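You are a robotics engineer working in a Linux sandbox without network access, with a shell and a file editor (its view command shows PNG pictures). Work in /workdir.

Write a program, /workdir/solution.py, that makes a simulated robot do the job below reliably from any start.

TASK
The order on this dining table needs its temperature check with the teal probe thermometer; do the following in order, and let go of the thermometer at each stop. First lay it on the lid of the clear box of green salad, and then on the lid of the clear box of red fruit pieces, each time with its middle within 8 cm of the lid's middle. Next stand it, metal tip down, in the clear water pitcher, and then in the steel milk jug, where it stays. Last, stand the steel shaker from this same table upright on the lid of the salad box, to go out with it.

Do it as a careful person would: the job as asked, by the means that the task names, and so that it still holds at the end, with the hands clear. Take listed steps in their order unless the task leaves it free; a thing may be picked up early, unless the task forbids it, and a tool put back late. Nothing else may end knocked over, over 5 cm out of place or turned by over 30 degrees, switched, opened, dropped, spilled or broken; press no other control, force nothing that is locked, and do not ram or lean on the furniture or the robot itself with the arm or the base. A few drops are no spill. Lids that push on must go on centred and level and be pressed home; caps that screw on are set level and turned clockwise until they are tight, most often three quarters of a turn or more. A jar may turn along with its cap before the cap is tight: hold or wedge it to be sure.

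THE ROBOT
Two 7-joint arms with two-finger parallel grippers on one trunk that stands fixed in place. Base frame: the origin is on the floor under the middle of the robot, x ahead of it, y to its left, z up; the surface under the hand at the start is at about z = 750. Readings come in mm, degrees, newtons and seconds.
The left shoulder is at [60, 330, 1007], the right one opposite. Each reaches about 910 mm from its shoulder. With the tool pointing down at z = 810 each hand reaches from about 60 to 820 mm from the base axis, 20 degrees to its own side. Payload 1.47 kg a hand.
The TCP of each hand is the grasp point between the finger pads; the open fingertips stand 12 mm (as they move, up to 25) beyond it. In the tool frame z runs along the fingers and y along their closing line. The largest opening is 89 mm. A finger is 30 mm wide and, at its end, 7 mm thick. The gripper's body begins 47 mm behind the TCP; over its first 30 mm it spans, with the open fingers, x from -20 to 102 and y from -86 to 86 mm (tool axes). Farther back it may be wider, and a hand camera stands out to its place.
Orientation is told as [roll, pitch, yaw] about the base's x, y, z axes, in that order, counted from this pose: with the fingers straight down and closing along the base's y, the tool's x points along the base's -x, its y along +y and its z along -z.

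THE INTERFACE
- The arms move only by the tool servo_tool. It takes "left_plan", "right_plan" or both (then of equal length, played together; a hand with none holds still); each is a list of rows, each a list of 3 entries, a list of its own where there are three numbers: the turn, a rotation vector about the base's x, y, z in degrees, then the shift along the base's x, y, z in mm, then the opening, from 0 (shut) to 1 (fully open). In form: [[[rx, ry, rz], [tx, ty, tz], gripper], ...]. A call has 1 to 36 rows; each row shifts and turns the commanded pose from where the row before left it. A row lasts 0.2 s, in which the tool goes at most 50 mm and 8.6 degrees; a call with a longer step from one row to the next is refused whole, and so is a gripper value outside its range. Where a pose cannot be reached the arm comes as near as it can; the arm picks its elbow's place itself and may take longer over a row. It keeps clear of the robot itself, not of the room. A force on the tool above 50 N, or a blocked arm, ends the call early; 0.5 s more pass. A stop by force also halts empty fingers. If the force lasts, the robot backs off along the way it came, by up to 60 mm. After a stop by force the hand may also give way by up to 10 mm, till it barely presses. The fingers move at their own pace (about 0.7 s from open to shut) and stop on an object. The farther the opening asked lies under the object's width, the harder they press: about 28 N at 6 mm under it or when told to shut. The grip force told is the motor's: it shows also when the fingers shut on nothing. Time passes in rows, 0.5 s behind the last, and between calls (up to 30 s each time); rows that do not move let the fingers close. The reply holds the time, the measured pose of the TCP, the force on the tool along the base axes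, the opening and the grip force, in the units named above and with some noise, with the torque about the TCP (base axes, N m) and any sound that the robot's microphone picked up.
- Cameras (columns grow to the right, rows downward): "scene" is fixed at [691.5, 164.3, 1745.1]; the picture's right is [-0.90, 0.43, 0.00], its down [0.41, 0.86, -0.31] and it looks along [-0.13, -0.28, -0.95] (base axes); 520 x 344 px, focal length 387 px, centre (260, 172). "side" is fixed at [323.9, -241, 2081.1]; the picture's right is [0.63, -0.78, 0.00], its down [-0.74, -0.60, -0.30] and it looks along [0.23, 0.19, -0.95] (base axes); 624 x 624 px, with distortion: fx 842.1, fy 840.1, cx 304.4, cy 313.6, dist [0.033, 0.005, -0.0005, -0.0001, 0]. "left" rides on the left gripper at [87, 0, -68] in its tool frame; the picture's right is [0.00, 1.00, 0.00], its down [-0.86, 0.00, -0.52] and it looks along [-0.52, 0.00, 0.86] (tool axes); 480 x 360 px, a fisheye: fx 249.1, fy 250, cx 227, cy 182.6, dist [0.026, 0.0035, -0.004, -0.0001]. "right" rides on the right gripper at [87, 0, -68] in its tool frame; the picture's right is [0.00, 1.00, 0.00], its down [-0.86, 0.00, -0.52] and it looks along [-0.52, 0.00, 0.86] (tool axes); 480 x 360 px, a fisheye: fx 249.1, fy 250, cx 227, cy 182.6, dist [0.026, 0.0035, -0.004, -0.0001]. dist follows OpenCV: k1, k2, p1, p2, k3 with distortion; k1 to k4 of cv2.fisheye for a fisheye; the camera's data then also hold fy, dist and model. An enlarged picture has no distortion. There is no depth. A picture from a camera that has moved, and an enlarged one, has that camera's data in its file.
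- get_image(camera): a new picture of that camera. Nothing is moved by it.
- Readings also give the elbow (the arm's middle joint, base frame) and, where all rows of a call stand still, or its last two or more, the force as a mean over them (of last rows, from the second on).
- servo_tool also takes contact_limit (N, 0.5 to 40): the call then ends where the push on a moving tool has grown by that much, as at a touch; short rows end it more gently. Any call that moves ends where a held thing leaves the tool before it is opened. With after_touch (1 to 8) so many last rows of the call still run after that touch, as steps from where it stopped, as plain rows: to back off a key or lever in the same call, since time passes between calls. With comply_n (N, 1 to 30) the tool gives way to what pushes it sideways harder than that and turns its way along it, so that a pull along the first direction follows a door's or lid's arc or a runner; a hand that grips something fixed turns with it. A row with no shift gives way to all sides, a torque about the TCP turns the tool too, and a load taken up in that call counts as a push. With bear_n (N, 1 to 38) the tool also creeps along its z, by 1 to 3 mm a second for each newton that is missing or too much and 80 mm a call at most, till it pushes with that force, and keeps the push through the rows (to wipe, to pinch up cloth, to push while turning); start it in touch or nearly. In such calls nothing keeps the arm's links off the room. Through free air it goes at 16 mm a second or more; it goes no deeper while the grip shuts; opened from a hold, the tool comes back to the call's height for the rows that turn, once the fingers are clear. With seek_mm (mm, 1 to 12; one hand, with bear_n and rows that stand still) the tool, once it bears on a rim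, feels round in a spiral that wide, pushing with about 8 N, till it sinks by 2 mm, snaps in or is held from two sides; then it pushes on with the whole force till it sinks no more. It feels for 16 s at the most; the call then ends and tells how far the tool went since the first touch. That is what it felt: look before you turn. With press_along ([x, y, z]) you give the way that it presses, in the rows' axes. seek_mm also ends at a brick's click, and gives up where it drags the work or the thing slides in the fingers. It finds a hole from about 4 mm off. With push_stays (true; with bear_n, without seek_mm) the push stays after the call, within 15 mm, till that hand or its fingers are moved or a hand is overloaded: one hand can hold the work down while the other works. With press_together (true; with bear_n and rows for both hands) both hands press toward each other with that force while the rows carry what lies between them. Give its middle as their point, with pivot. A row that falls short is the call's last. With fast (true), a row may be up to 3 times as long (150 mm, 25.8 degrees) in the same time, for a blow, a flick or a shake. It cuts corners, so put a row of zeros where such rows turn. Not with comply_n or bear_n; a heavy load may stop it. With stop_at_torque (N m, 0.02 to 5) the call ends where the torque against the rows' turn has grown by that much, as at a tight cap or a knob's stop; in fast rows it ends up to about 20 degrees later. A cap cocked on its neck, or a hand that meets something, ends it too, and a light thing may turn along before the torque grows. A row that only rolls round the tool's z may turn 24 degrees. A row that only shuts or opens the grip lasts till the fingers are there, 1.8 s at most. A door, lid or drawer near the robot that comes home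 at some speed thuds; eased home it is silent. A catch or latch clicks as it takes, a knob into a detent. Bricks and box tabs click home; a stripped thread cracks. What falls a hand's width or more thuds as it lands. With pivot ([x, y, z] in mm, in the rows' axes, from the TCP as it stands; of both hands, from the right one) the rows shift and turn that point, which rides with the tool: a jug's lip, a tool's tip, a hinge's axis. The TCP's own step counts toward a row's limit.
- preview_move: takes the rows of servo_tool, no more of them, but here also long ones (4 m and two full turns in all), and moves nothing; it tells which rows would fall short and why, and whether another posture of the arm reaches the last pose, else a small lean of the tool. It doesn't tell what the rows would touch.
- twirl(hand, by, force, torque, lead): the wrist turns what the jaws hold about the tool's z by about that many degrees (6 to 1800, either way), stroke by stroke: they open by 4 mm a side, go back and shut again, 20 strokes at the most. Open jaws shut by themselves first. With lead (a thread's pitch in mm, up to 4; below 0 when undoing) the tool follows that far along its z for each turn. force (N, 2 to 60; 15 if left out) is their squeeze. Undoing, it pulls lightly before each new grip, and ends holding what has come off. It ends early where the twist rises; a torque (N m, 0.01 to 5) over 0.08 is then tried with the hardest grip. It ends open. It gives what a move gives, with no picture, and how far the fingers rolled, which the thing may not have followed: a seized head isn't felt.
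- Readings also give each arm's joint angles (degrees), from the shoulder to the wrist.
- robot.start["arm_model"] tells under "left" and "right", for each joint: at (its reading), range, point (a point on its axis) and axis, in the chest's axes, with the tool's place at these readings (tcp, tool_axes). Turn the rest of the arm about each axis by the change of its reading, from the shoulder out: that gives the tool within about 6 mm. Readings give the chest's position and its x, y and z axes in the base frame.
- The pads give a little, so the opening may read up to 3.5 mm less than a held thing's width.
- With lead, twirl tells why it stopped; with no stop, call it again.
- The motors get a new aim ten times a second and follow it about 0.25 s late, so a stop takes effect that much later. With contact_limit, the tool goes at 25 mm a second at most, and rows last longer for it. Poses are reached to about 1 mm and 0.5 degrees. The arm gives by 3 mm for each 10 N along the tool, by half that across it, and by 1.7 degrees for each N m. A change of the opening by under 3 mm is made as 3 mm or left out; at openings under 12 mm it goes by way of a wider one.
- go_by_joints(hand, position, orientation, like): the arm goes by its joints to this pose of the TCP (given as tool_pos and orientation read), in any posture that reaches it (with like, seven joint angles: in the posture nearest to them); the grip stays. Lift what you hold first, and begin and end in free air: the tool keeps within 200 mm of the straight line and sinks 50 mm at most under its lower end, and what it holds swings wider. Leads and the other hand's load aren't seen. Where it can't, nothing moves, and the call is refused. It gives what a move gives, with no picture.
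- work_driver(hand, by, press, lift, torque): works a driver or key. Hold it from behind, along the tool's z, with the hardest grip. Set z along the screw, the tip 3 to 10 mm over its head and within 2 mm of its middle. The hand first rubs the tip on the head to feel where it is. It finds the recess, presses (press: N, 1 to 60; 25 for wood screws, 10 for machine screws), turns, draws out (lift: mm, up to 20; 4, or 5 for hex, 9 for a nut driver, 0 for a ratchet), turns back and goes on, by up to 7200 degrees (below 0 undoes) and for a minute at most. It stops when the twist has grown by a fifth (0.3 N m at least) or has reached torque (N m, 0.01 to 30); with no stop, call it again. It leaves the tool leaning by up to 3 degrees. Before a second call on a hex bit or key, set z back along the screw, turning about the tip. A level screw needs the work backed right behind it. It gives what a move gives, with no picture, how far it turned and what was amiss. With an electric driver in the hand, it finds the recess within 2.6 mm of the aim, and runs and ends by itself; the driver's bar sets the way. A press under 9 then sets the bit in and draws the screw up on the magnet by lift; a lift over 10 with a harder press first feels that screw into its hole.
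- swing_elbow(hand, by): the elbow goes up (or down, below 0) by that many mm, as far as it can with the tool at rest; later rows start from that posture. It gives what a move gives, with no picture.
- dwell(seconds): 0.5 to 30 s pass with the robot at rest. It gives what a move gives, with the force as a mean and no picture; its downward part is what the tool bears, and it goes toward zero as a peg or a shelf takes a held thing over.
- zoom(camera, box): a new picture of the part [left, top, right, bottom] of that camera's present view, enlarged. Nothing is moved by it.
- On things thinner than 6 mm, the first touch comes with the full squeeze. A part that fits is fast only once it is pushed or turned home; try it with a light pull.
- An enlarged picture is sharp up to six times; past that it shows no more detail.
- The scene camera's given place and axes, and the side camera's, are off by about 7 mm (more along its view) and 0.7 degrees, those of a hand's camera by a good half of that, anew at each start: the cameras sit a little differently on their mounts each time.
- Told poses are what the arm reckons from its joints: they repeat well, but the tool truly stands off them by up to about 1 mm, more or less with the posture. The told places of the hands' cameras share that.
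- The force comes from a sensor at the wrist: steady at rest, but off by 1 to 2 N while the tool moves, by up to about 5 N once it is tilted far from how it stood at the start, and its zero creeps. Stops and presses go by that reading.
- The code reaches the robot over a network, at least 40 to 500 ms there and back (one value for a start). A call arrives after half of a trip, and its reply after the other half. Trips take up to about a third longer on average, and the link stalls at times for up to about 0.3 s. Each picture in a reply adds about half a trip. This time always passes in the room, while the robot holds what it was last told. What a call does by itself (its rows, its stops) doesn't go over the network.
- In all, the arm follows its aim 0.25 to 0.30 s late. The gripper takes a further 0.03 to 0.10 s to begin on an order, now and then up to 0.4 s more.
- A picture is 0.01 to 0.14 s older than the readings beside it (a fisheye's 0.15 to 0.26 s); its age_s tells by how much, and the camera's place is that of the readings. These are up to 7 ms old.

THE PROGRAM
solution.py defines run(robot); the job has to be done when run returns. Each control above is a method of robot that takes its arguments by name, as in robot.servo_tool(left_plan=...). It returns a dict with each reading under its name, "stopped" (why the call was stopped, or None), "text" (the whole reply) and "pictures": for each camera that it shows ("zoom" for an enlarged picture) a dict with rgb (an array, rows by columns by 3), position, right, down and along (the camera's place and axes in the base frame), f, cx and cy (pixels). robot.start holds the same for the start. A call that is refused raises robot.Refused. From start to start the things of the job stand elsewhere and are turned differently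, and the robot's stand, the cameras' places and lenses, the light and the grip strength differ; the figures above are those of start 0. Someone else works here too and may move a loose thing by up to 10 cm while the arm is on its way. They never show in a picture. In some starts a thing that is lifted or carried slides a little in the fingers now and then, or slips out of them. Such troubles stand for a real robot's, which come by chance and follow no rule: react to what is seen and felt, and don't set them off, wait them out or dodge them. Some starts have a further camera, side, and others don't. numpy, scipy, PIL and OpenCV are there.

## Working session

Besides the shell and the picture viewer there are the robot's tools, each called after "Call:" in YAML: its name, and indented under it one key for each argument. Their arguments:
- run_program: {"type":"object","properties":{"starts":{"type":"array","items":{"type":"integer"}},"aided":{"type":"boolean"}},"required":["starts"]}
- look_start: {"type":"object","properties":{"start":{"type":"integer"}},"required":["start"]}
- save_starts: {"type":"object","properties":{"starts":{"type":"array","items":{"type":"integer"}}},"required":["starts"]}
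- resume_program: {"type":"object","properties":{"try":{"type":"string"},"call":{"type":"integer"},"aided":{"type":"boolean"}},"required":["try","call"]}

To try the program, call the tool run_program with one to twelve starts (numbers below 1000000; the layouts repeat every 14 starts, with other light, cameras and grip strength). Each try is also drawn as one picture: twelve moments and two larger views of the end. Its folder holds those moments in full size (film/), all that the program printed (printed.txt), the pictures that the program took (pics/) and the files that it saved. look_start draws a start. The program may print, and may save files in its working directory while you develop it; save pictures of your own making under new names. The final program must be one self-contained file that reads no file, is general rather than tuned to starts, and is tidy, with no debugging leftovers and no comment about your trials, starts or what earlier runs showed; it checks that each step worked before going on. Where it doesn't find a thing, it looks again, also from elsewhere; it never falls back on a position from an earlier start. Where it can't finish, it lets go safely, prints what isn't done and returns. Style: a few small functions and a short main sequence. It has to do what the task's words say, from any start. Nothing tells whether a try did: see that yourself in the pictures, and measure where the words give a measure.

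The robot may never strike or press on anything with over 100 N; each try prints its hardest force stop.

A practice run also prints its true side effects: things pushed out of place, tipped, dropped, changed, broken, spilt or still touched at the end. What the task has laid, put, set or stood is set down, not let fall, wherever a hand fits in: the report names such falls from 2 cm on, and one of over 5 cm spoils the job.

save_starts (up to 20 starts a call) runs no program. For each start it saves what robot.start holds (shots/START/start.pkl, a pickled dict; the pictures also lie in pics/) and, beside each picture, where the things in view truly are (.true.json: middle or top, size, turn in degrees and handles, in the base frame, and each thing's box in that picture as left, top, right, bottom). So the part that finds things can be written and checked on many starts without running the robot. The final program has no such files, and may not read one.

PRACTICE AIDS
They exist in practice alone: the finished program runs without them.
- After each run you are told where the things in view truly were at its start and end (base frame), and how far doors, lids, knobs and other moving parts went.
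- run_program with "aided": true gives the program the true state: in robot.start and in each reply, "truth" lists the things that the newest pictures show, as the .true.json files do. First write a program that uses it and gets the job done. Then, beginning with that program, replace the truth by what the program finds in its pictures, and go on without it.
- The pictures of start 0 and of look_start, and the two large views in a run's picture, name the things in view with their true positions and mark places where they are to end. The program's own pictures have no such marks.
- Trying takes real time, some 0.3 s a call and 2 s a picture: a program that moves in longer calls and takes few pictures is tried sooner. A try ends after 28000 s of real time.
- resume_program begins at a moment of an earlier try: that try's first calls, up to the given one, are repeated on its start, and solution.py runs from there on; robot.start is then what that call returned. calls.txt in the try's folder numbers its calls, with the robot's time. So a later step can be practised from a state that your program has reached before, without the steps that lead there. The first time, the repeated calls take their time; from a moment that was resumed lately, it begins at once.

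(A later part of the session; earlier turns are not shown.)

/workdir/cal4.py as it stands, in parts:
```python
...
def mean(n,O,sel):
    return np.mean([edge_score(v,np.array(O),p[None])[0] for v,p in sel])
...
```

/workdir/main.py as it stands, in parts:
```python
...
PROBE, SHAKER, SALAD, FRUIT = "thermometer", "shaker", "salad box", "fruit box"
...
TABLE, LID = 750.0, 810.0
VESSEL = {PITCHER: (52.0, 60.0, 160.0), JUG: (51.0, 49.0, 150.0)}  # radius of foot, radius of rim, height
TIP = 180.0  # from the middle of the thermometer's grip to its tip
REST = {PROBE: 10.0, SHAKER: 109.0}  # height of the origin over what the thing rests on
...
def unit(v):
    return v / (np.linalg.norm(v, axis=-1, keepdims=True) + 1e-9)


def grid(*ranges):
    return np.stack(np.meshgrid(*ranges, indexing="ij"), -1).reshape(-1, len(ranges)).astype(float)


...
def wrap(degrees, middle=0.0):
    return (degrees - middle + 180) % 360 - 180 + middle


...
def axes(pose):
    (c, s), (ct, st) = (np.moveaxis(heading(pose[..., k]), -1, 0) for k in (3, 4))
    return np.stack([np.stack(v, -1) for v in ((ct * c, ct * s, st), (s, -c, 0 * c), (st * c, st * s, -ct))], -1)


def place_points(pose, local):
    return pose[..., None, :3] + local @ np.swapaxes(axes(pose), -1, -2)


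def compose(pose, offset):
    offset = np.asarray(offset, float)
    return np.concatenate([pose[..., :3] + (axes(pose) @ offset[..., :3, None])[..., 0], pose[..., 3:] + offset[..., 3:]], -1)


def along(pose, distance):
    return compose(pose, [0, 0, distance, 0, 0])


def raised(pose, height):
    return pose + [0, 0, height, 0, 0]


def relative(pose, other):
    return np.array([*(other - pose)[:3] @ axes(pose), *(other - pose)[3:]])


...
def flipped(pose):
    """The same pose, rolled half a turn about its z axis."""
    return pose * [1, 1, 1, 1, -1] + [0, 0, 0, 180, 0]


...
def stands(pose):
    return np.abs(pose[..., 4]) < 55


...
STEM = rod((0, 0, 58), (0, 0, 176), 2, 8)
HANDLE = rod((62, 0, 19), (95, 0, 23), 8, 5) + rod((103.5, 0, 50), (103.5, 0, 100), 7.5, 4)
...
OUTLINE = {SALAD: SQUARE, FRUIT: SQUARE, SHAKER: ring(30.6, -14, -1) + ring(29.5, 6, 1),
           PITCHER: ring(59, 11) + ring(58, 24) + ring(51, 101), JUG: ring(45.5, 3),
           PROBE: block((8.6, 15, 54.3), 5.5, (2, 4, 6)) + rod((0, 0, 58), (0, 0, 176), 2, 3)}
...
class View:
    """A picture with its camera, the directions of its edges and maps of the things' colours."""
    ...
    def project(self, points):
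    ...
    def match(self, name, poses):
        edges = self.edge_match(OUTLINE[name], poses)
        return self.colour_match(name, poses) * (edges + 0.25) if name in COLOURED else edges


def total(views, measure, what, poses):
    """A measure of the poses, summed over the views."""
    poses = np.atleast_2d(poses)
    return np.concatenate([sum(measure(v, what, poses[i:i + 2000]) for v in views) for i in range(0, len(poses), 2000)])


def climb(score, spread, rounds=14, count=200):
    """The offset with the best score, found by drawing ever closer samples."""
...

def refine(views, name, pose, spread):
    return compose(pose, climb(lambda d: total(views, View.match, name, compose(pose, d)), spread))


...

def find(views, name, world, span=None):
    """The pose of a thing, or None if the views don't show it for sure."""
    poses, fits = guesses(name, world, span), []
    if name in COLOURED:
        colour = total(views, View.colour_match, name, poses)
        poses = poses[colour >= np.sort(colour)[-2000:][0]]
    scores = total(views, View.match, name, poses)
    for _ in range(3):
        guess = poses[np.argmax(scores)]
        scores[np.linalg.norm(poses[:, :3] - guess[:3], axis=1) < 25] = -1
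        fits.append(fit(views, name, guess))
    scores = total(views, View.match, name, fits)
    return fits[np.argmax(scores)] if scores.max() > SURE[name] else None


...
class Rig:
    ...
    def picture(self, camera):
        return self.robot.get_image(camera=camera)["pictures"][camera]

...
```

View /workdir/runs/010_start22/film.png

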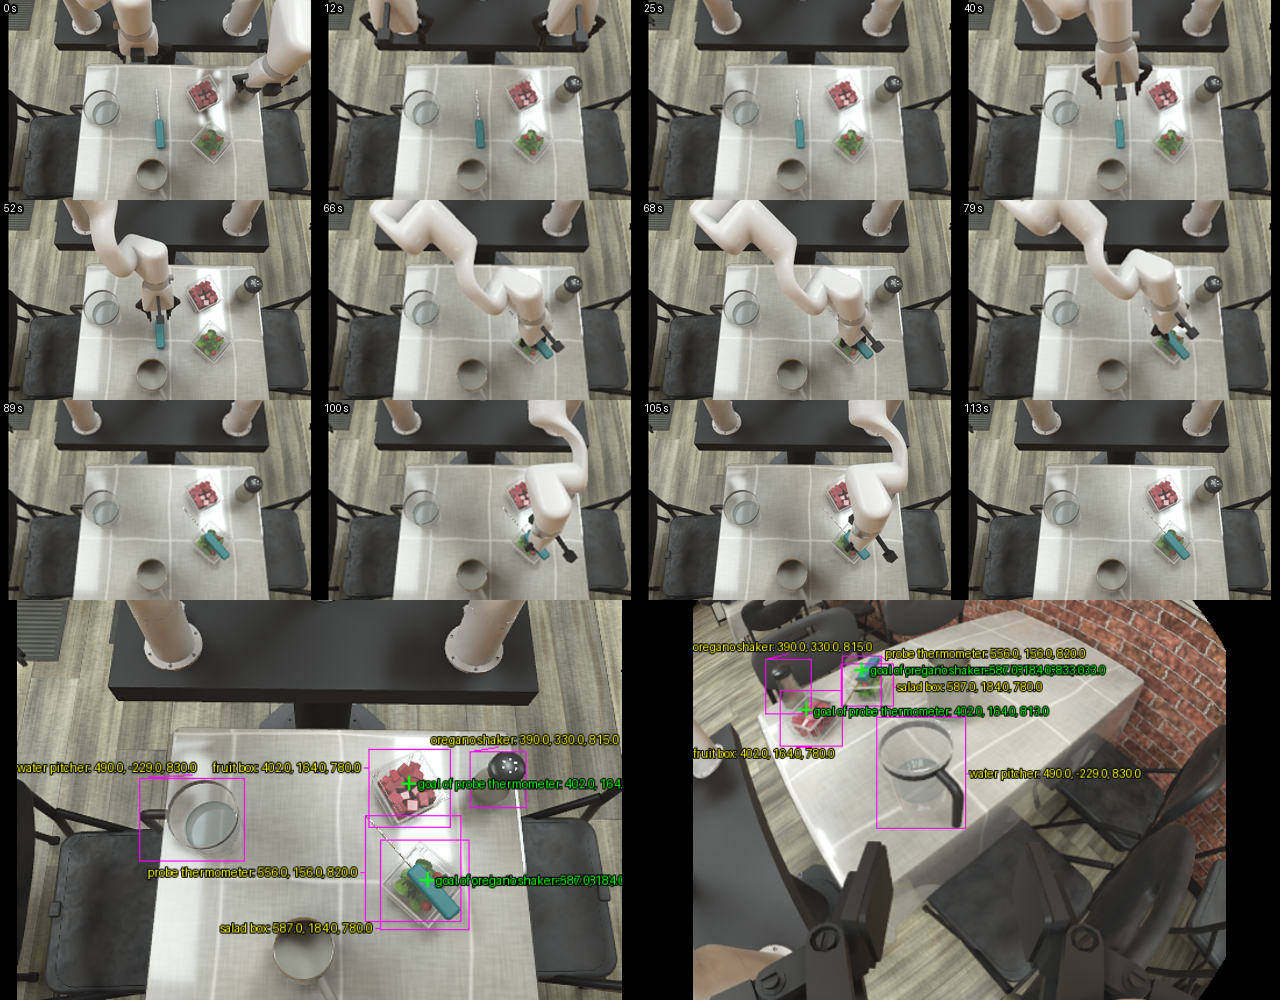

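```bash
cd /workdir && for s in 11 20 23 24 25 26 27 28 29 30; do echo == $s; grep -E "BAD|slide|short|False|None t|refused|no reach|carry None|find (therm|shaker).*None" runs/010_start$s/notes.txt | cut -c1-175; done
```

```text
== 11
    move left short by [0.1, -0.6, -0.1, 0.3, -0.1] stopped in row 3 (left hand): the held thing left the tool; the commanded pose is now the measured one 2.1 t 60.9
  pick False width 54.1 (68.9s)
    true slide [-1.8, 1.1, 2.8, -0.9, 1.1]
    true slide [0.1, -0.0, -0.8, 0.0, 0.3]
    true slide [0.0, 1.1, 2.4, 0.7, -1.8]
    true slide [2.1, 0.2, -1.9, -0.2, -0.4]
== 20
    true slide [2.7, -0.4, 0.5, -0.1, -0.2]
    true slide [-0.6, 0.1, 0.9, -0.1, 0.0]
    true slide [-0.1, 0.3, 0.6, -0.6, 0.1]
    true slide [1.3, -0.3, 0.4, 1.4, 0.2]
    find thermometer [57, 58, 59] [695.0, -177.5, 917.1, 363.7, 29.7] ev [0.1, 0.78, 0.88] err [-1.4, 2.9, 2.6, 11.0, 2.2] BAD (0.9s)
== 23
    true slide [-3.6, -0.7, 3.7, 0.8, 0.5]
    true slide [-2.1, -0.2, 1.8, 0.5, 2.3]
    true slide [0.9, -0.5, 0.4, 1.2, -0.1]
    move left short by [-27.2, 14.6, 125.0, 0.2, -0.2] stopped in row 5 (left hand): the held thing left the tool; the commanded pose is now the measured one 0.0 t 174.8
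  pick False width 54.0 (53.0s)
    true slide [-1.4, 0.3, 2.6, -1.3, -0.3]
    find thermometer [64, 65, 66] [666.4, -13.3, 922.8, 330.0, 30.0] ev [0.53, 0.15, 0.92] err [0.3, 3.9, 8.4, 0.6, 2.4] BAD (0.9s)
== 24
    true slide [-1.1, 0.2, 1.1, 0.5, -4.3]
    true slide [-0.6, 0.1, -0.4, 0.4, 0.0]
    true slide [-2.3, -0.2, 2.6, 1.2, -2.0]
    true slide [-2.0, -0.5, 1.9, 0.1, -0.6]
    move right short by [0.7, 0.0, -0.6, -0.2, -0.2] stopped in row 3 (right hand): the held thing left the tool; the commanded pose is now the measured one 0.0 t 209.7
  pick False width 88.7 (59.8s)
    move right short by [-0.6, 0.7, -1.7, -0.0, 0.4] stopped in row 4 (right hand): the held thing left the tool; the commanded pose is now the measured one 0.0 t 234.6
  pick False width 88.4 (56.6s)
== 25
    true slide [0.7, 0.6, -3.2, -0.6, -2.7]
    still False [20] (0.0s)
  pick False width 54.0 (47.1s)
    true slide [-0.7, 0.0, 2.8, -0.3, -1.1]
    true slide [0.2, -0.5, -1.0, 0.8, -0.5]
    move right short by [-15.4, 13.7, 84.0, -0.0, -0.1] stopped in row 8 (right hand): the held thing left the tool; the commanded pose is now the measured one 0.0 t 197.7
  pick False width 54.0 (58.1s)
    true slide [-4.2, -1.5, 0.3, 2.3, 0.2]
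== 26
    true slide [-1.5, 1.9, -0.2, -0.4, 0.0]
    true slide [0.8, 0.8, -0.5, -0.1, 0.1]
    find water pitcher [31, 32, 33] [586.7, -251.5, 910.0, 334.0, 0.0] ev [0.47, 0.65, 0.79] err [-3.3, -1.5, 0.0, 64.0, 0.0] BAD (0.3s)
    true slide [1.3, -0.6, 0.7, 3.4, -0.4]
    true slide [-1.8, 1.4, 1.4, 2.3, -0.6]
== 27
    move left short by [1.4, -3.0, -10.3, 0.0, 0.1] stopped in row 11 (left hand): the force on the tool changed by as much as was asked; the commanded pose now l 54.0 t 62.5
  pick False width 54.0 (59.3s)
    true slide [-1.3, -0.0, 1.5, -0.0, -5.5]
    true slide [-0.2, -0.1, -0.4, 0.1, 0.0]
    true slide [-0.0, -0.8, -0.9, 0.4, 0.1]
    find thermometer [43, 44, 45] [459.8, -271.3, 894.1, 320.7, 31.6] ev [0.01, 1.22, 1.73] err [2.1, -0.9, -18.0, -0.4, 1.6] BAD (1.0s)
  pick False width 54.0 (13.9s)
    find thermometer [46, 47, 48] [459.8, -271.3, 894.3, 320.7, 31.5] ev [0.01, 1.21, 1.73] err [2.1, -0.9, -17.9, -0.4, 1.6] BAD (1.2s)
    find thermometer [49, 50, 51] [460.2, -270.8, 896.7, 320.4, 31.3] ev [0.02, 1.14, 1.73] err [2.5, -0.5, -15.4, -0.7, 1.3] BAD (0.9s)
    true slide [6.4, -0.3, -12.4, -1.8, -4.4]
== 28
    true slide [-1.4, 0.2, 0.4, 0.1, -2.7]
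    true slide [0.4, -0.9, -0.9, -0.5, 0.9]
    true slide [1.6, 0.0, 2.8, 2.6, -2.2]
    find milk jug [41, 42, 43] [808.2, -157.7, 900.0, 196.0, 0.0] ev [0.65, 0.9, 0.78] err [0.1, -0.3, 0.0, -21.2, 0.0] BAD (0.1s)
    true slide [-2.0, 0.5, 1.0, 0.1, -3.2]
    move left short by [0.1, 0.4, -3.6, -0.1, -0.1] stopped in row 5 (left hand): the force on the tool changed by as much as was asked; the commanded pose now li 63.2 t 239.9
== 29
    still False [10] (0.0s)
  pick False width 54.1 (60.1s)
    true slide [1.5, -0.1, -0.6, -0.5, -0.2]
    find fruit box [28, 29, 30] [386.5, 60.7, 810.0, 0.3, 0.0] ev [0.18, 0.53, 0.22] err [2.5, 10.7, 0.0, 0.3, 0.0] BAD (0.2s)
    true slide [0.4, 0.2, 0.7, 0.5, 0.0]
    true slide [3.8, -1.1, -3.8, 2.6, -2.9]
    true slide [2.0, 0.2, -1.6, 0.2, -1.0]
== 30
    true slide [-1.2, 0.4, -0.3, -0.3, 0.0]
    true slide [0.4, -0.8, -3.0, 0.4, 1.5]
    true slide [-0.3, 0.1, 0.7, 1.6, 0.2]
    true slide [-0.4, -1.4, -2.1, 2.2, -1.3]
  pick False width 88.8 (17.3s)
```

```bash
cd /workdir && cat > ov.py <<'E'
import pickle,sys,numpy as np,cv2
from main import *
def load(run,s):
    return pickle.load(open(f'runs/{run}_start{s}/log.pkl','rb'))
def view(D,i):
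    e=D['log'][i]; return View(e['pic'],D['shifts'][e['cam']])
def draw(v,name,poses,half=70,scale=4,cols=((0,255,0),(255,0,0),(255,255,0))):
    c=v.project(poses[0][:3]); img=v.picture['rgb']
    M=np.float32([[scale,0,-(c[0]-half)*scale],[0,scale,-(c[1]-half)*scale]])
    out=cv2.warpAffine(img,M,(2*half*scale,)*2,flags=cv2.INTER_CUBIC)
    for pose,col in zip(poses,cols):
        points, runs, face, other, rounding = np.split(np.array(OUTLINE[name]), [3, 6, 9, 12], 1); P=pose[None]
        rays = np.einsum("nji,nj->ni", axes(P), v.eye - P[:, :3])[:, None] - points
        shown = np.einsum("nki,ki->nk", rays, face) * np.einsum("nki,ki->nk", rays, other) < 0
        o = unit(np.cross(runs, rays)); pts = points + rounding * o * np.sign((o * (face + other)).sum(-1, keepdims=True))
        for p in v.project(place_points(P,pts))[0][shown[0]]:
            q=(p-c+half)*scale; cv2.circle(out,(int(q[0]),int(q[1])),2,col,-1)
    return out
def tile(ims,cols,path):
    h=max(i.shape[0] for i in ims); ims=[cv2.resize(i,(h,h)) for i in ims]; ims+=[0*ims[0]]*(-len(ims)%cols)
    cv2.imwrite(path,np.vstack([np.hstack(ims[i:i+cols]) for i in range(0,len(ims),cols)])[...,::-1])
if __name__=='__main__':
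    ims=[]
    for a in sys.argv[1:]:
        run,s,i=a.split(':'); D=load(run,s); i=int(i)
        c=next(c for c in D['calls'] if c['f']=='find' and c['ids'][0]==i and c['name']==PROBE)
        print(a,{k:v.round(1) for k,v in D['shifts'].items()})
        T=D['log'][c['ids'][-1]]['true'][PROBE]
        V=[view(D,j) for j in c['ids']]
        print([ [round(float(v.match(PROBE,p[None])[0]),2) for v in V] for p in (T,c['out'])])
        for v in V:
            near=np.linalg.norm(v.eye-T[:3])<300
            ims.append(draw(v,PROBE,[T,c['out']],*((100,2) if near else (40,5))))
    tile(ims,3,'v/ov.png')
E
python3 ov.py 010:22:17 010:27:43 010:21:7; grep -n -A3 -B6 "short" runs/010_start27/notes.txt | cut -c1-200;  grep -n -A3 -B3 "short" runs/010_start28/notes.txt | cut -c1-200
```

```text
010:22:17 {'left': array([0.8, 2.3, 3.7]), 'right': array([-3. , -0.6,  7.8]), 'scene': array([-2. , -1. , -2.3])}
[[1.0, 0.3, 0.53], [1.21, 0.63, 0.48]]
010:27:43 {'left': array([ 2. , -1.4, -7.8]), 'right': array([-1.3,  2.5,  1.9]), 'scene': array([11.7,  4.8, -7.2])}
[[0.18, 1.48, 0.97], [0.01, 1.22, 1.73]]
010:21:7 {'left': array([ 2.1, -1.1,  9.4]), 'right': array([1.4, 0.8, 4.2]), 'scene': array([  4.8,  13.4, -10.4])}
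[[0.98, 0.65, 1.05], [1.78, 0.41, 1.08]]
3-    find shaker [0, 2, 4, 1, 3, 5] [392.6, 231.5, 859.0, 0.0, 0.0] ev [1.59, 0.0, 1.19, 1.23, 0.2, 0.01] err [2.6, 1.5, 0.0, 0.0, 0.0] (0.8s)
4-    find water pitcher [0, 2, 4, 1, 3, 5] [492.4, -297.0, 910.0, 270.0, 0.0] ev [0.65, 0.79, 0.44, 0.69, 0.72, 0.82] err [2.4, 3.0, 0.0, 0.0, 0.0] (1.5s)
5-    find milk jug [0, 2, 4, 1, 3, 5] [760.1, -69.6, 900.0, 266.0, 0.0] ev [0.51, 1.19, 0.54, 0.0, 1.04, 0.77] err [2.7, 2.5, 0.0, 0.8, 0.0] (0.6s)
6-    find thermometer [0, 2, 4, 1, 3, 5] [321.0, -63.0, 758.4, 95.6, 90.1] ev [1.4, 0.0, 1.14, 1.36, 0.0, 1.4] err [3.5, 3.3, -1.6, 0.4, 0.1] (2.9s)
7-thermometer -> salad box: ('left', [323.2, -85.5, 778.8, -84.4, 15.0], [-27.2, 0.0, 13.8, 0.0, -105.1]) t=46 (20.1s)
8-    find thermometer [7, 8, 9] [320.0, -65.9, 760.0, 94.9, 90.0] ev [1.68, 1.29, 0.32] err [2.5, 0.4, 0.0, -0.2, 0.0] (1.0s)
9:    move left short by [1.4, -3.0, -10.3, 0.0, 0.1] stopped in row 11 (left hand): the force on the tool changed by as much as was asked; the commanded pose now l 54.0 t 62.5
10-  pick False width 54.0 (59.3s)
11-    find thermometer [10, 11, 12] [357.2, -145.0, 760.9, 95.4, 88.6] ev [1.67, 1.32, 1.14] err [1.7, 0.2, 0.9, -0.5, -1.4] (1.1s)
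12-thermometer -> salad box: ('left', [356.0, -132.7, 781.0, -84.6, 15.0], [6.7, 0.0, 22.6, 0.0, -103.6]) t=80 (23.7s)
50-  pick True width 62.9 (46.1s)
51-  carry [864.7, 8.9, 919.0, 340.0, 0.0] width 63.2 (17.9s)
52-    find salad box [51, 52, 53] None (0.2s)
53:    move left short by [0.1, 0.4, -3.6, -0.1, -0.1] stopped in row 5 (left hand): the force on the tool changed by as much as was asked; the commanded pose now li 63.2 t 239.9
54-  lower True off [-0.1, -0.4, 12.6, 0.1, 0.1] (9.3s)
55-    find shaker [54, 55, 56] [866.2, 9.3, 919.0, 0.0, 0.0] ev [1.23, 0.49, 0.62] err [-0.8, 1.3, 0.0, 0.0, 0.0] (0.3s)
56-  placed True (0.0s)
```

View /workdir/v/ov.png

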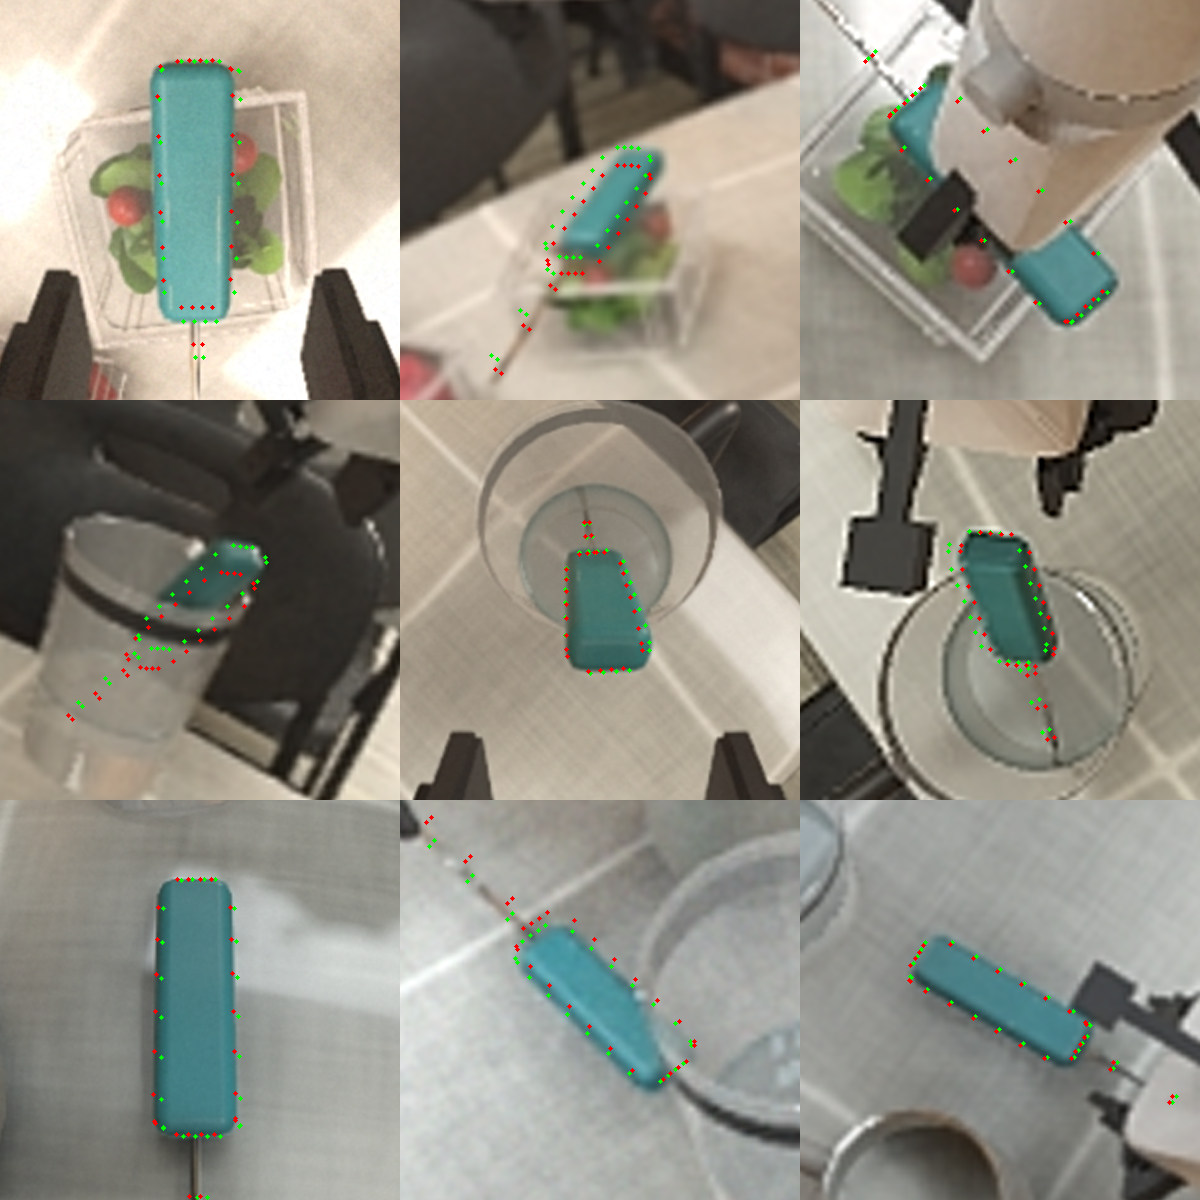

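```bash
cd /workdir && python3 - <<'E'
s=open('main.py').read()
def swap(a,b,new):
    global s
    i=s.index(a); j=s.index(b,i) if b else len(s); s=s[:i]+new+s[j:]
swap('def refine(','def find(','''def on_its_tip(pose):
    """The thermometer's pose at the height where its tip stands on the bottom."""
    return pose + (TABLE + 5 - along(pose, TIP)[..., 2:3]) * [0, 0, 1, 0, 0]


def refine(views, name, pose, spread, settle=np.asarray):
    return settle(compose(pose, climb(lambda d: total(views, View.match, name, settle(compose(pose, d))), spread)))


def fit(views, name, guess):
    """The pose near the guess that suits the views best."""
    if name in VESSEL:
        turned = refine(views, name, guess, [3, 3, 0, 0, 0]) + grid([0], [0], [0], range(0, 360, 2), [0])
        return turned[np.argmax(total(views, View.edge_match, HANDLE, turned))]
    if name != PROBE:
        return refine(views, name, guess, [6, 6, 0, 0 if name == SHAKER else 15, 0])
    if stands(guess):
        return refine(views, name, refine(views, name, guess, [4, 6, 0, 8, 2], on_its_tip), [2, 2, 0, 2, 1], on_its_tip)
    flat = refine(views, name, guess, [0, 5, 6, 10, 0])
    ends = np.array([flat, flat + [0, 0, 0, 180, 0]])
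    flat = refine(views, name, ends[np.argmax(total(views, View.edge_match, STEM, ends))], [0, 2, 2, 2, 0])
    leaning = refine(views, name, flat, [8, 2, 4, 2, 10])
    level, tilted = total(views, View.match, name, [flat, leaning])
    if abs(leaning[4] - 90) > 9 and tilted > 1.3 * level:
        return leaning
    support = TABLE if flat[2] < (TABLE + LID) / 2 + REST[name] + 1 else LID
    return refine(views, name, raised(flat, support + REST[name] - flat[2]), [0, 2, 2, 1, 0])


''')
open('main.py','w').write(s)
E
cat > ev5.py <<'E'
import sys,glob,pickle,numpy as np
from ov import *
runs=[d for p in sys.argv[2:] for d in sorted(glob.glob(f'runs/{p}_start*'))][int(sys.argv[1])::2]
for d in runs:
    D=pickle.load(open(d+'/log.pkl','rb'))
    for c in D['calls']:
        if c['f']!='find' or c['name']!=PROBE: continue
        e=D['log'][c['ids'][-1]]
        if not any(t['name']=='probe thermometer' and 'centre' in t for j in c['ids'] for t in D['log'][j]['truth'] or []): continue
        T=e['true'][PROBE]; V=[view(D,j) for j in c['ids']]
        out=find(V,PROBE,c['world'],c['span'] or None)
        def err(o):
            if o is None: return np.full(5,99.)
            x=o-T; x[3]=wrap(x[3]); return x
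        print(d[5:],c['ids'][0],int(stands(T)),*err(c['out']).round(1),*err(out).round(1),round(T[2]),round(T[4]),flush=True)
E
cat > st5.py <<'E'
import numpy as np,sys
R=[l.split() for f in ('e0.txt','e1.txt') for l in open(f)]
A=np.array([r[1:] for r in R],float); np.set_printoptions(suppress=True,linewidth=150)
for st in (0,1):
    B=A[A[:,1]==st]; print(st,len(B))
    for k in (2,7): print('  rms',np.sqrt((np.minimum(np.abs(B[:,k:k+5]),20)**2).mean(0)).round(1),'p95',np.percentile(np.abs(B[:,k:k+5]),95,0).round(1))
for r,a in zip(R,A):
    if np.abs(a[7:12]).max()>7: print(*r)
E
export OMP_NUM_THREADS=1; (timeout 570 python3 ev5.py 0 009 010 > e0.txt &  timeout 570 python3 ev5.py 1 009 010 > e1.txt ; wait); python3 st5.py
```

```text
0 120
  rms [1.5 1.4 2.4 0.6 1.4] p95 [3.4 2.4 4.5 1.  3. ]
  rms [1.4 1.4 0.  0.5 0. ] p95 [3.2 2.5 0.  1.  0. ]
1 61
  rms [1.2 1.5 5.  2.  1. ] p95 [2.3 3.2 8.4 3.4 2.2]
  rms [1.1 1.5 1.3 2.  0.8] p95 [2.2 3.  2.6 3.9 1.7]
010_start20 57 1 -1.4 2.9 2.6 11.0 2.2 -0.7 2.4 -0.5 8.9 0.5 914 28
```

```bash
cd /workdir && cat > ev6.py <<'E'
import sys,glob,pickle,numpy as np
from ov import *
def held_as(views, pose, hold):
    def score(holds):
        at = compose(pose, holds)
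        return total(views, View.match, PROBE, at) + float(sys.argv[2]) * total(views, View.edge_match, STEM, at)
    holds = hold + grid(range(-32, 33, 4), [0], range(-16, 37, 4), [0], range(-28, 29, 4))
    best = holds[np.argmax(score(holds))]
    best = best + climb(lambda d: score(best + d), [2, 1, 2, 1, 2])
    near = hold + climb(lambda d: score(hold + d) - 0.02 * (d ** 2).sum(1) * 0.3, [2, 1, 2, 1, 2])
    return best, score(np.array([best, near, hold]))
runs=[d for p in sys.argv[3:] for d in sorted(glob.glob(f'runs/{p}_start*'))][int(sys.argv[1])::2]
np.set_printoptions(suppress=True,linewidth=170)
rng=np.random.default_rng(1)
for d in runs:
    D=pickle.load(open(d+'/log.pkl','rb'))
    for c in D['calls']:
        if c['f']!='hover' or c['name']!=PROBE or not stands(c['goal']): continue
        e=D['log'][c['ids'][-1]]; h=c['pose']
        if np.abs(e['poses'][c['hand']]-h).max()>3: continue
        T=e['true'][PROBE]; T=T if abs(wrap(T[3]-h[3]))<90 else flipped(T); true=relative(h,T); true[3]=wrap(true[3])
        V=[view(D,j) for j in c['ids']]
        best,sc=held_as(V,h,c['hold'])
        tip=lambda H: along(compose(h,H),TIP)[:3]
        fake=true+np.array([rng.normal(0,8),0,-rng.uniform(0,15),0,rng.choice([-14,14])]); b2,sc2=held_as(V,h,fake)
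        print(d[5:],c['ids'][0],round(c['hold'][4]),'slide',(true-c['hold'])[[0,2,4]].round(),'err',(best-true)[[0,2,4]].round(),'tip %.0f (nom %.0f)'%(np.linalg.norm(tip(best)-tip(true)),np.linalg.norm(tip(c['hold'])-tip(true))),sc.round(2),'| fake: tip %.0f'%np.linalg.norm(tip(b2)-tip(true)),sc2.round(2),flush=True)
E
export OMP_NUM_THREADS=1; (timeout 570 python3 ev6.py 0 0.5 009 010 > e0.txt &  timeout 570 python3 ev6.py 1 0.5 009 010 > e1.txt ; wait); cat e0.txt e1.txt
```

```text
009_start10 31 40 slide [ 1. -2.  0.] err [-1. -6.  4.] tip 18 (nom 6) [2.28 2.13 1.38] | fake: tip 17 [2.27 0.9  0.62]
009_start10 41 10 slide [ 2. -0. -2.] err [ 2. 10.  1.] tip 11 (nom 4) [1.78 1.65 1.38] | fake: tip 11 [1.78 0.81 0.74]
009_start8 31 40 slide [-1. -0. -0.] err [ 1. -5. -0.] tip 5 (nom 1) [2.48 2.47 2.22] | fake: tip 5 [2.48 1.89 0.6 ]
009_start8 41 10 slide [-0.  2. -1.] err [ 1. -1. -0.] tip 3 (nom 4) [2.27 2.27 1.18] | fake: tip 3 [2.26 1.19 0.75]
010_start11 38 40 slide [ 0.  2. -2.] err [ 0. -1. -0.] tip 1 (nom 7) [2.81 2.81 2.04] | fake: tip 1 [2.81 1.52 0.69]
010_start11 48 -10 slide [ 2. -2. -0.] err [ 2. -1. -1.] tip 2 (nom 2) [2.19 2.16 1.79] | fake: tip 2 [2.19 0.95 0.31]
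010_start21 31 40 slide [ 1.  0. -0.] err [-1. -4.  1.] tip 7 (nom 1) [2.54 2.51 1.88] | fake: tip 7 [2.54 1.5  0.76]
010_start21 41 10 slide [-2. 26. -1.] err [ 0.  0. -0.] tip 4 (nom 27) [2.78 1.79 0.35] | fake: tip 4 [2.94 1.27 0.83]
010_start21 44 10 slide [-2. 26. -1.] err [ 4.  8. -1.] tip 10 (nom 27) [2.99 1.75 0.55] | fake: tip 8 [3.05 1.36 0.57]
010_start21 47 10 slide [-2. 26. -0.] err [ 5. 11. -2.] tip 13 (nom 27) [3.2  1.9  0.53] | fake: tip 13 [3.2  2.5  0.42]
010_start21 50 10 slide [-1. 26.  1.] err [-0.  0. -1.] tip 4 (nom 26) [2.81 1.99 1.1 ] | fake: tip 4 [2.85 1.55 1.03]
010_start21 60 -83 slide [-2.  3. -1.] err [-9. -2.  9.] tip 24 (nom 2) [2.29 2.44 1.7 ] | fake: tip 10 [2.42 2.07 0.79]
010_start23 31 40 slide [ 1.  0. -0.] err [ 0. -1.  1.] tip 4 (nom 2) [2.91 2.9  2.14] | fake: tip 4 [2.91 1.19 0.86]
010_start23 48 0 slide [-1.  3. -0.] err [ 1. -1. -1.] tip 2 (nom 4) [2.85 2.85 2.32] | fake: tip 2 [2.84 1.34 0.37]
010_start25 38 39 slide [ 0. -1. -1.] err [ 1. -4.  1.] tip 7 (nom 2) [2.8  2.74 2.01] | fake: tip 7 [2.8  2.42 0.52]
010_start25 55 -20 slide [-4.  0.  0.] err [ 2. -1.  0.] tip 4 (nom 6) [2.02 2.01 1.48] | fake: tip 10 [1.97 1.14 0.41]
010_start27 37 50 slide [-0. -1.  0.] err [  4.  26. -12.] tip 58 (nom 2) [2.12 2.16 1.86] | fake: tip 58 [2.19 1.07 0.87]
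010_start27 53 0 slide [  6. -12.  -4.] err [17. -3. -5.] tip 5 (nom 15) [1.65 1.21 0.9 ] | fake: tip 5 [1.65 1.1  0.48]
010_start29 38 40 slide [ 4. -4. -3.] err [-0. -3.  2.] tip 8 (nom 6) [2.51 2.51 1.7 ] | fake: tip 14 [2.51 1.3  0.71]
010_start29 48 10 slide [ 2. -2. -1.] err [0. 2. 1.] tip 3 (nom 1) [3.14 3.14 2.38] | fake: tip 10 [2.91 1.61 1.4 ]
009_start11 31 40 slide [0. 1. 1.] err [-1.  0. -0.] tip 2 (nom 3) [2.92 2.91 2.59] | fake: tip 2 [2.92 1.83 0.77]
009_start9 31 43 slide [1. 0. 1.] err [-1. -1. -0.] tip 2 (nom 4) [2.65 2.65 2.4 ] | fake: tip 2 [2.65 1.15 0.58]
009_start9 41 10 slide [-1.  0. -1.] err [ 2. -1. -1.] tip 2 (nom 4) [2.11 2.13 1.33] | fake: tip 11 [1.96 1.23 0.23]
010_start20 31 42 slide [-0.  1.  0.] err [-1.  4.  0.] tip 4 (nom 1) [2.58 2.56 1.74] | fake: tip 4 [2.59 1.44 0.92]
010_start20 41 10 slide [1. 0. 0.] err [-1.  1.  0.] tip 1 (nom 3) [2.33 2.32 1.74] | fake: tip 1 [2.32 1.46 0.48]
010_start24 31 45 slide [-2.  3. -2.] err [-1.  4.  1.] tip 2 (nom 10) [2.12 1.97 1.36] | fake: tip 2 [2.12 1.41 0.86]
010_start24 41 10 slide [-2.  2. -1.] err [ 3. 13. -0.] tip 13 (nom 5) [1.94 1.97 1.43] | fake: tip 11 [1.86 1.12 0.29]
010_start26 31 33 slide [ 1.  1. -0.] err [-1. -1.  0.] tip 4 (nom 5) [2.86 2.86 2.57] | fake: tip 4 [2.86 1.08 0.84]
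010_start26 41 0 slide [-2.  1. -1.] err [4. 6. 0.] tip 7 (nom 4) [3.09 3.17 2.4 ] | fake: tip 4 [3.16 0.89 0.38]
010_start28 31 56 slide [ 2.  3. -2.] err [-1.  3.  1.] tip 2 (nom 10) [2.37 2.32 1.65] | fake: tip 2 [2.36 1.52 0.84]
010_start28 41 0 slide [-2.  1. -3.] err [ 1. -1. -1.] tip 2 (nom 12) [2.  2.  0.7] | fake: tip 2 [2.   0.61 0.38]
010_start30 31 40 slide [-0.  1.  0.] err [-1.  0.  0.] tip 1 (nom 2) [2.82 2.81 2.54] | fake: tip 1 [2.82 2.03 0.58]
010_start30 41 10 slide [-0. -2. -1.] err [-14.  29.   7.] tip 26 (nom 6) [1.49 2.06 1.08] | fake: tip 5 [2.06 0.92 0.79]
```

```bash
cd /workdir && sed -n 14,30p runs/010_start25/notes.txt | cut -c1-200; echo; sed -n 6,16p runs/010_start29/notes.txt | cut -c1-200; echo; sed -n 7,22p runs/010_start11/notes.txt | cut -c1-200;  echo; tail -32 runs/010_start24/notes.txt | cut -c1-200
```

```text
  lower True off [0.7, 0.2, -0.9, 0.0, 0.3] (20.0s)
    find thermometer [14, 15, 16] [708.0, 76.2, 820.0, 340.1, 90.0] ev [1.55, 0.74, 0.07] err [1.7, 0.8, 0.0, 0.1, 0.0] (1.1s)
  placed True (0.0s)
thermometer -> fruit box: ('left', [715.2, 73.6, 840.4, -19.9, 15.0], [-12.7, 0.0, 17.7, 0.0, 75.0]) t=72 (5.6s)
    find thermometer [17, 18, 19] [710.1, 74.6, 816.3, 339.7, 90.1] ev [0.98, 1.23, 0.13] err [3.8, -0.8, -3.7, -0.3, 0.1] (1.0s)
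    still False [20] (0.0s)
  pick False width 54.0 (47.1s)
    find thermometer [21, 22, 23] [707.3, 76.3, 820.0, 339.9, 90.0] ev [1.42, 0.7, 0.13] err [1.0, 0.9, 0.0, -0.0, 0.0] (1.1s)
thermometer -> fruit box: ('left', [696.5, 80.3, 839.5, -20.1, 10.0], [7.9, 0.0, 21.2, 0.0, 80.0]) t=90 (5.8s)
    find thermometer [24, 25, 26] [707.4, 75.7, 820.0, 339.7, 90.0] ev [1.45, 0.77, 0.14] err [1.1, 0.2, 0.0, -0.2, 0.0] (1.1s)
    still True [27] (0.1s)
  pick True width 32.0 (43.3s)
  carry [375.1, 75.3, 820.0, 10.0, 90.0] width 32.0 (16.4s)
    find fruit box [28, 29, 30] [398.5, 80.8, 810.0, 34.4, 0.0] ev [0.25, 0.51, 0.25] err [5.5, -0.2, 0.0, -0.6, 0.0] (0.2s)
    true slide [-0.7, 0.0, 2.8, -0.3, -1.1]
  lower True off [0.6, -0.7, 4.2, 0.1, 0.0] (16.2s)
    find thermometer [31, 32, 33] [372.2, 74.2, 813.7, 10.3, 88.6] ev [1.23, 0.9, 0.48] err [-2.2, -0.7, -6.3, 1.0, -1.4] (1.1s)

    find thermometer [0, 2, 4, 1, 3, 5] [367.8, -188.2, 760.0, 4.6, 90.0] ev [0.45, 0.01, 0.39, 1.11, 0.15, 1.24] err [2.1, 2.4, 0.0, 0.3, 0.0] (4.2s)
thermometer -> salad box: ('left', [373.5, -187.8, 781.4, 4.6, 25.0], [-14.2, -0.0, 17.0, 0.0, 65.0]) t=37 (16.6s)
    find thermometer [7, 8, 9] [365.7, -188.4, 760.0, 3.7, 90.0] ev [1.51, 1.03, 0.95] err [0.0, 2.2, 0.0, -0.6, 0.0] (1.0s)
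    still False [10] (0.0s)
  pick False width 54.1 (60.1s)
    find thermometer [11, 12, 13] [450.0, -211.0, 760.0, 2.4, 90.0] ev [1.41, 1.08, 1.65] err [-0.6, 2.7, 0.0, -1.0, 0.0] (1.1s)
thermometer -> salad box: ('left', [433.6, -211.7, 781.5, 2.4, 35.0], [1.2, -0.0, 27.1, 0.0, 55.0]) t=69 (29.7s)
    find thermometer [14, 15, 16] [450.1, -210.7, 760.0, 2.7, 90.0] ev [1.6, 0.76, 1.52] err [-0.5, 3.1, 0.0, -0.7, 0.0] (1.0s)
    still True [17] (0.0s)
  pick True width 32.0 (57.6s)
  carry [800.4, 66.6, 820.0, 310.0, 90.0] width 32.0 (26.6s)

thermometer -> salad box: ('left', [456.8, -74.2, 782.6, 0.7, 20.0], [-41.8, 0.0, 7.4, 0.0, 70.4]) t=41 (20.8s)
    find thermometer [7, 8, 9] [419.6, -75.5, 760.0, 0.9, 90.0] ev [1.67, 1.37, 0.65] err [1.1, 1.4, 0.0, 0.0, 0.0] (2.0s)
    still True [10] (0.0s)
    move left short by [0.1, -0.6, -0.1, 0.3, -0.1] stopped in row 3 (left hand): the held thing left the tool; the commanded pose is now the measured one 2.1 t 60.9
  pick False width 54.1 (68.9s)
    find thermometer [11, 12, 13] [420.2, -73.0, 759.7, -2.1, 92.2] ev [1.71, 1.48, 0.61] err [0.7, 1.2, -0.3, 0.5, 2.2] (1.1s)
thermometer -> salad box: ('left', [462.8, -74.6, 783.1, -2.1, 30.0], [-48.6, -0.0, -1.1, 0.0, 62.2]) t=78 (23.6s)
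    find thermometer [14, 15, 16] [420.2, -72.9, 759.9, -1.9, 91.5] ev [1.82, 1.5, 0.89] err [0.6, 1.3, -0.1, 0.7, 1.5] (1.0s)
    still True [17] (0.0s)
  pick True width 32.0 (55.8s)
  carry [704.9, 76.6, 820.0, 340.0, 90.0] width 32.0 (18.5s)
    find salad box [18, 19, 20] None (0.2s)
    true slide [-1.8, 1.1, 2.8, -0.9, 1.1]
  lower True off [-0.7, 0.4, 3.5, 0.0, -0.2] (20.6s)
    find thermometer [21, 22, 23] [704.9, 77.2, 820.0, 339.7, 90.0] ev [1.52, 1.07, 0.12] err [1.6, 1.8, 0.0, -0.3, 0.0] (1.9s)
  placed True (0.0s)

  pick True width 31.9 (44.0s)
  carry [705.8, -145.2, 920.3, 0.0, 23.3] width 31.9 (11.7s)
    find milk jug [41, 42, 43] [744.2, -145.4, 900.0, 132.0, 0.0] ev [0.58, 0.79, 0.86] err [1.0, 0.2, 0.0, 0.4, 0.0] (0.1s)
    true slide [-2.0, -0.5, 1.9, 0.1, -0.6]
  lower True off [-0.3, 0.2, 2.9, 0.0, 0.6] (40.3s)
    find thermometer [44, 45, 46] [707.4, -145.5, 920.9, -1.8, 27.2] ev [0.21, 1.36, 0.03] err [2.1, -0.5, 6.4, -1.8, -0.1] (1.4s)
  placed True (0.0s)
shaker -> salad box: ('right', [441.0, 230.8, 861.0, 60.0, 10.0], [-0.0, -0.0, 2.0, 0.0, -10.0]) t=197 (27.4s)
    find shaker [47, 48, 49] [440.4, 229.5, 859.0, 0.0, 0.0] ev [1.03, 1.29, 0.0] err [0.4, -0.5, 0.0, 0.0, 0.0] (0.3s)
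    still True [50] (0.0s)
    move right short by [0.7, 0.0, -0.6, -0.2, -0.2] stopped in row 3 (right hand): the held thing left the tool; the commanded pose is now the measured one 0.0 t 209.7
  pick False width 88.7 (59.8s)
    find shaker [51, 52, 53] [442.7, 231.2, 859.0, 0.0, 0.0] ev [1.15, 1.78, 0.0] err [0.7, 0.2, 0.0, 0.0, 0.0] (0.3s)
shaker -> salad box: ('right', [442.4, 230.6, 860.9, 60.0, 20.0], [-0.0, 0.0, 2.0, 0.0, -20.0]) t=222 (18.9s)
    find shaker [54, 55, 56] [442.7, 231.1, 859.0, 0.0, 0.0] ev [1.2, 1.96, 0.19] err [0.7, 0.1, 0.0, 0.0, 0.0] (0.2s)
    still True [57] (0.0s)
    move right short by [-0.6, 0.7, -1.7, -0.0, 0.4] stopped in row 4 (right hand): the held thing left the tool; the commanded pose is now the measured one 0.0 t 234.6
  pick False width 88.4 (56.6s)
    find shaker [58, 59, 60] [447.7, 250.1, 859.0, 0.0, 0.0] ev [1.05, 1.48, 0.43] err [0.7, 1.1, 0.0, 0.0, 0.0] (0.3s)
shaker -> salad box: ('right', [447.3, 249.5, 860.9, 60.0, 20.0], [-0.0, 0.0, 2.0, 0.0, -20.0]) t=246 (14.7s)
    find shaker [61, 62, 63] [447.8, 249.4, 859.0, 0.0, 0.0] ev [1.13, 1.56, 0.02] err [0.8, 0.4, 0.0, 0.0, 0.0] (0.2s)
    still True [64] (0.0s)
  pick True width 62.9 (39.1s)
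  carry [566.2, 69.5, 919.0, 40.0, 0.0] width 62.9 (13.4s)
    find salad box [65, 66, 67] None (0.2s)
  lower True off [-0.3, 0.5, -0.1, 0.2, 0.1] (20.0s)
    find shaker [68, 69, 70] [566.6, 70.0, 919.0, 0.0, 0.0] ev [0.82, 1.9, 0.4] err [1.6, 0.0, 0.0, 0.0, 0.0] (0.3s)
  placed True (0.0s)
    find thermometer [71, 72, 73] [705.4, -140.9, 919.2, 1.3, 28.6] ev [0.13, 0.46, 1.0] err [0.1, 4.1, 4.7, 1.3, 1.2] (0.9s)
  placed True (0.0s)
    find shaker [74, 75, 76] [567.0, 71.5, 919.0, 0.0, 0.0] ev [0.72, 0.04, 1.16] err [2.0, 1.5, 0.0, 0.0, 0.0] (0.2s)
  placed True (0.0s)
```

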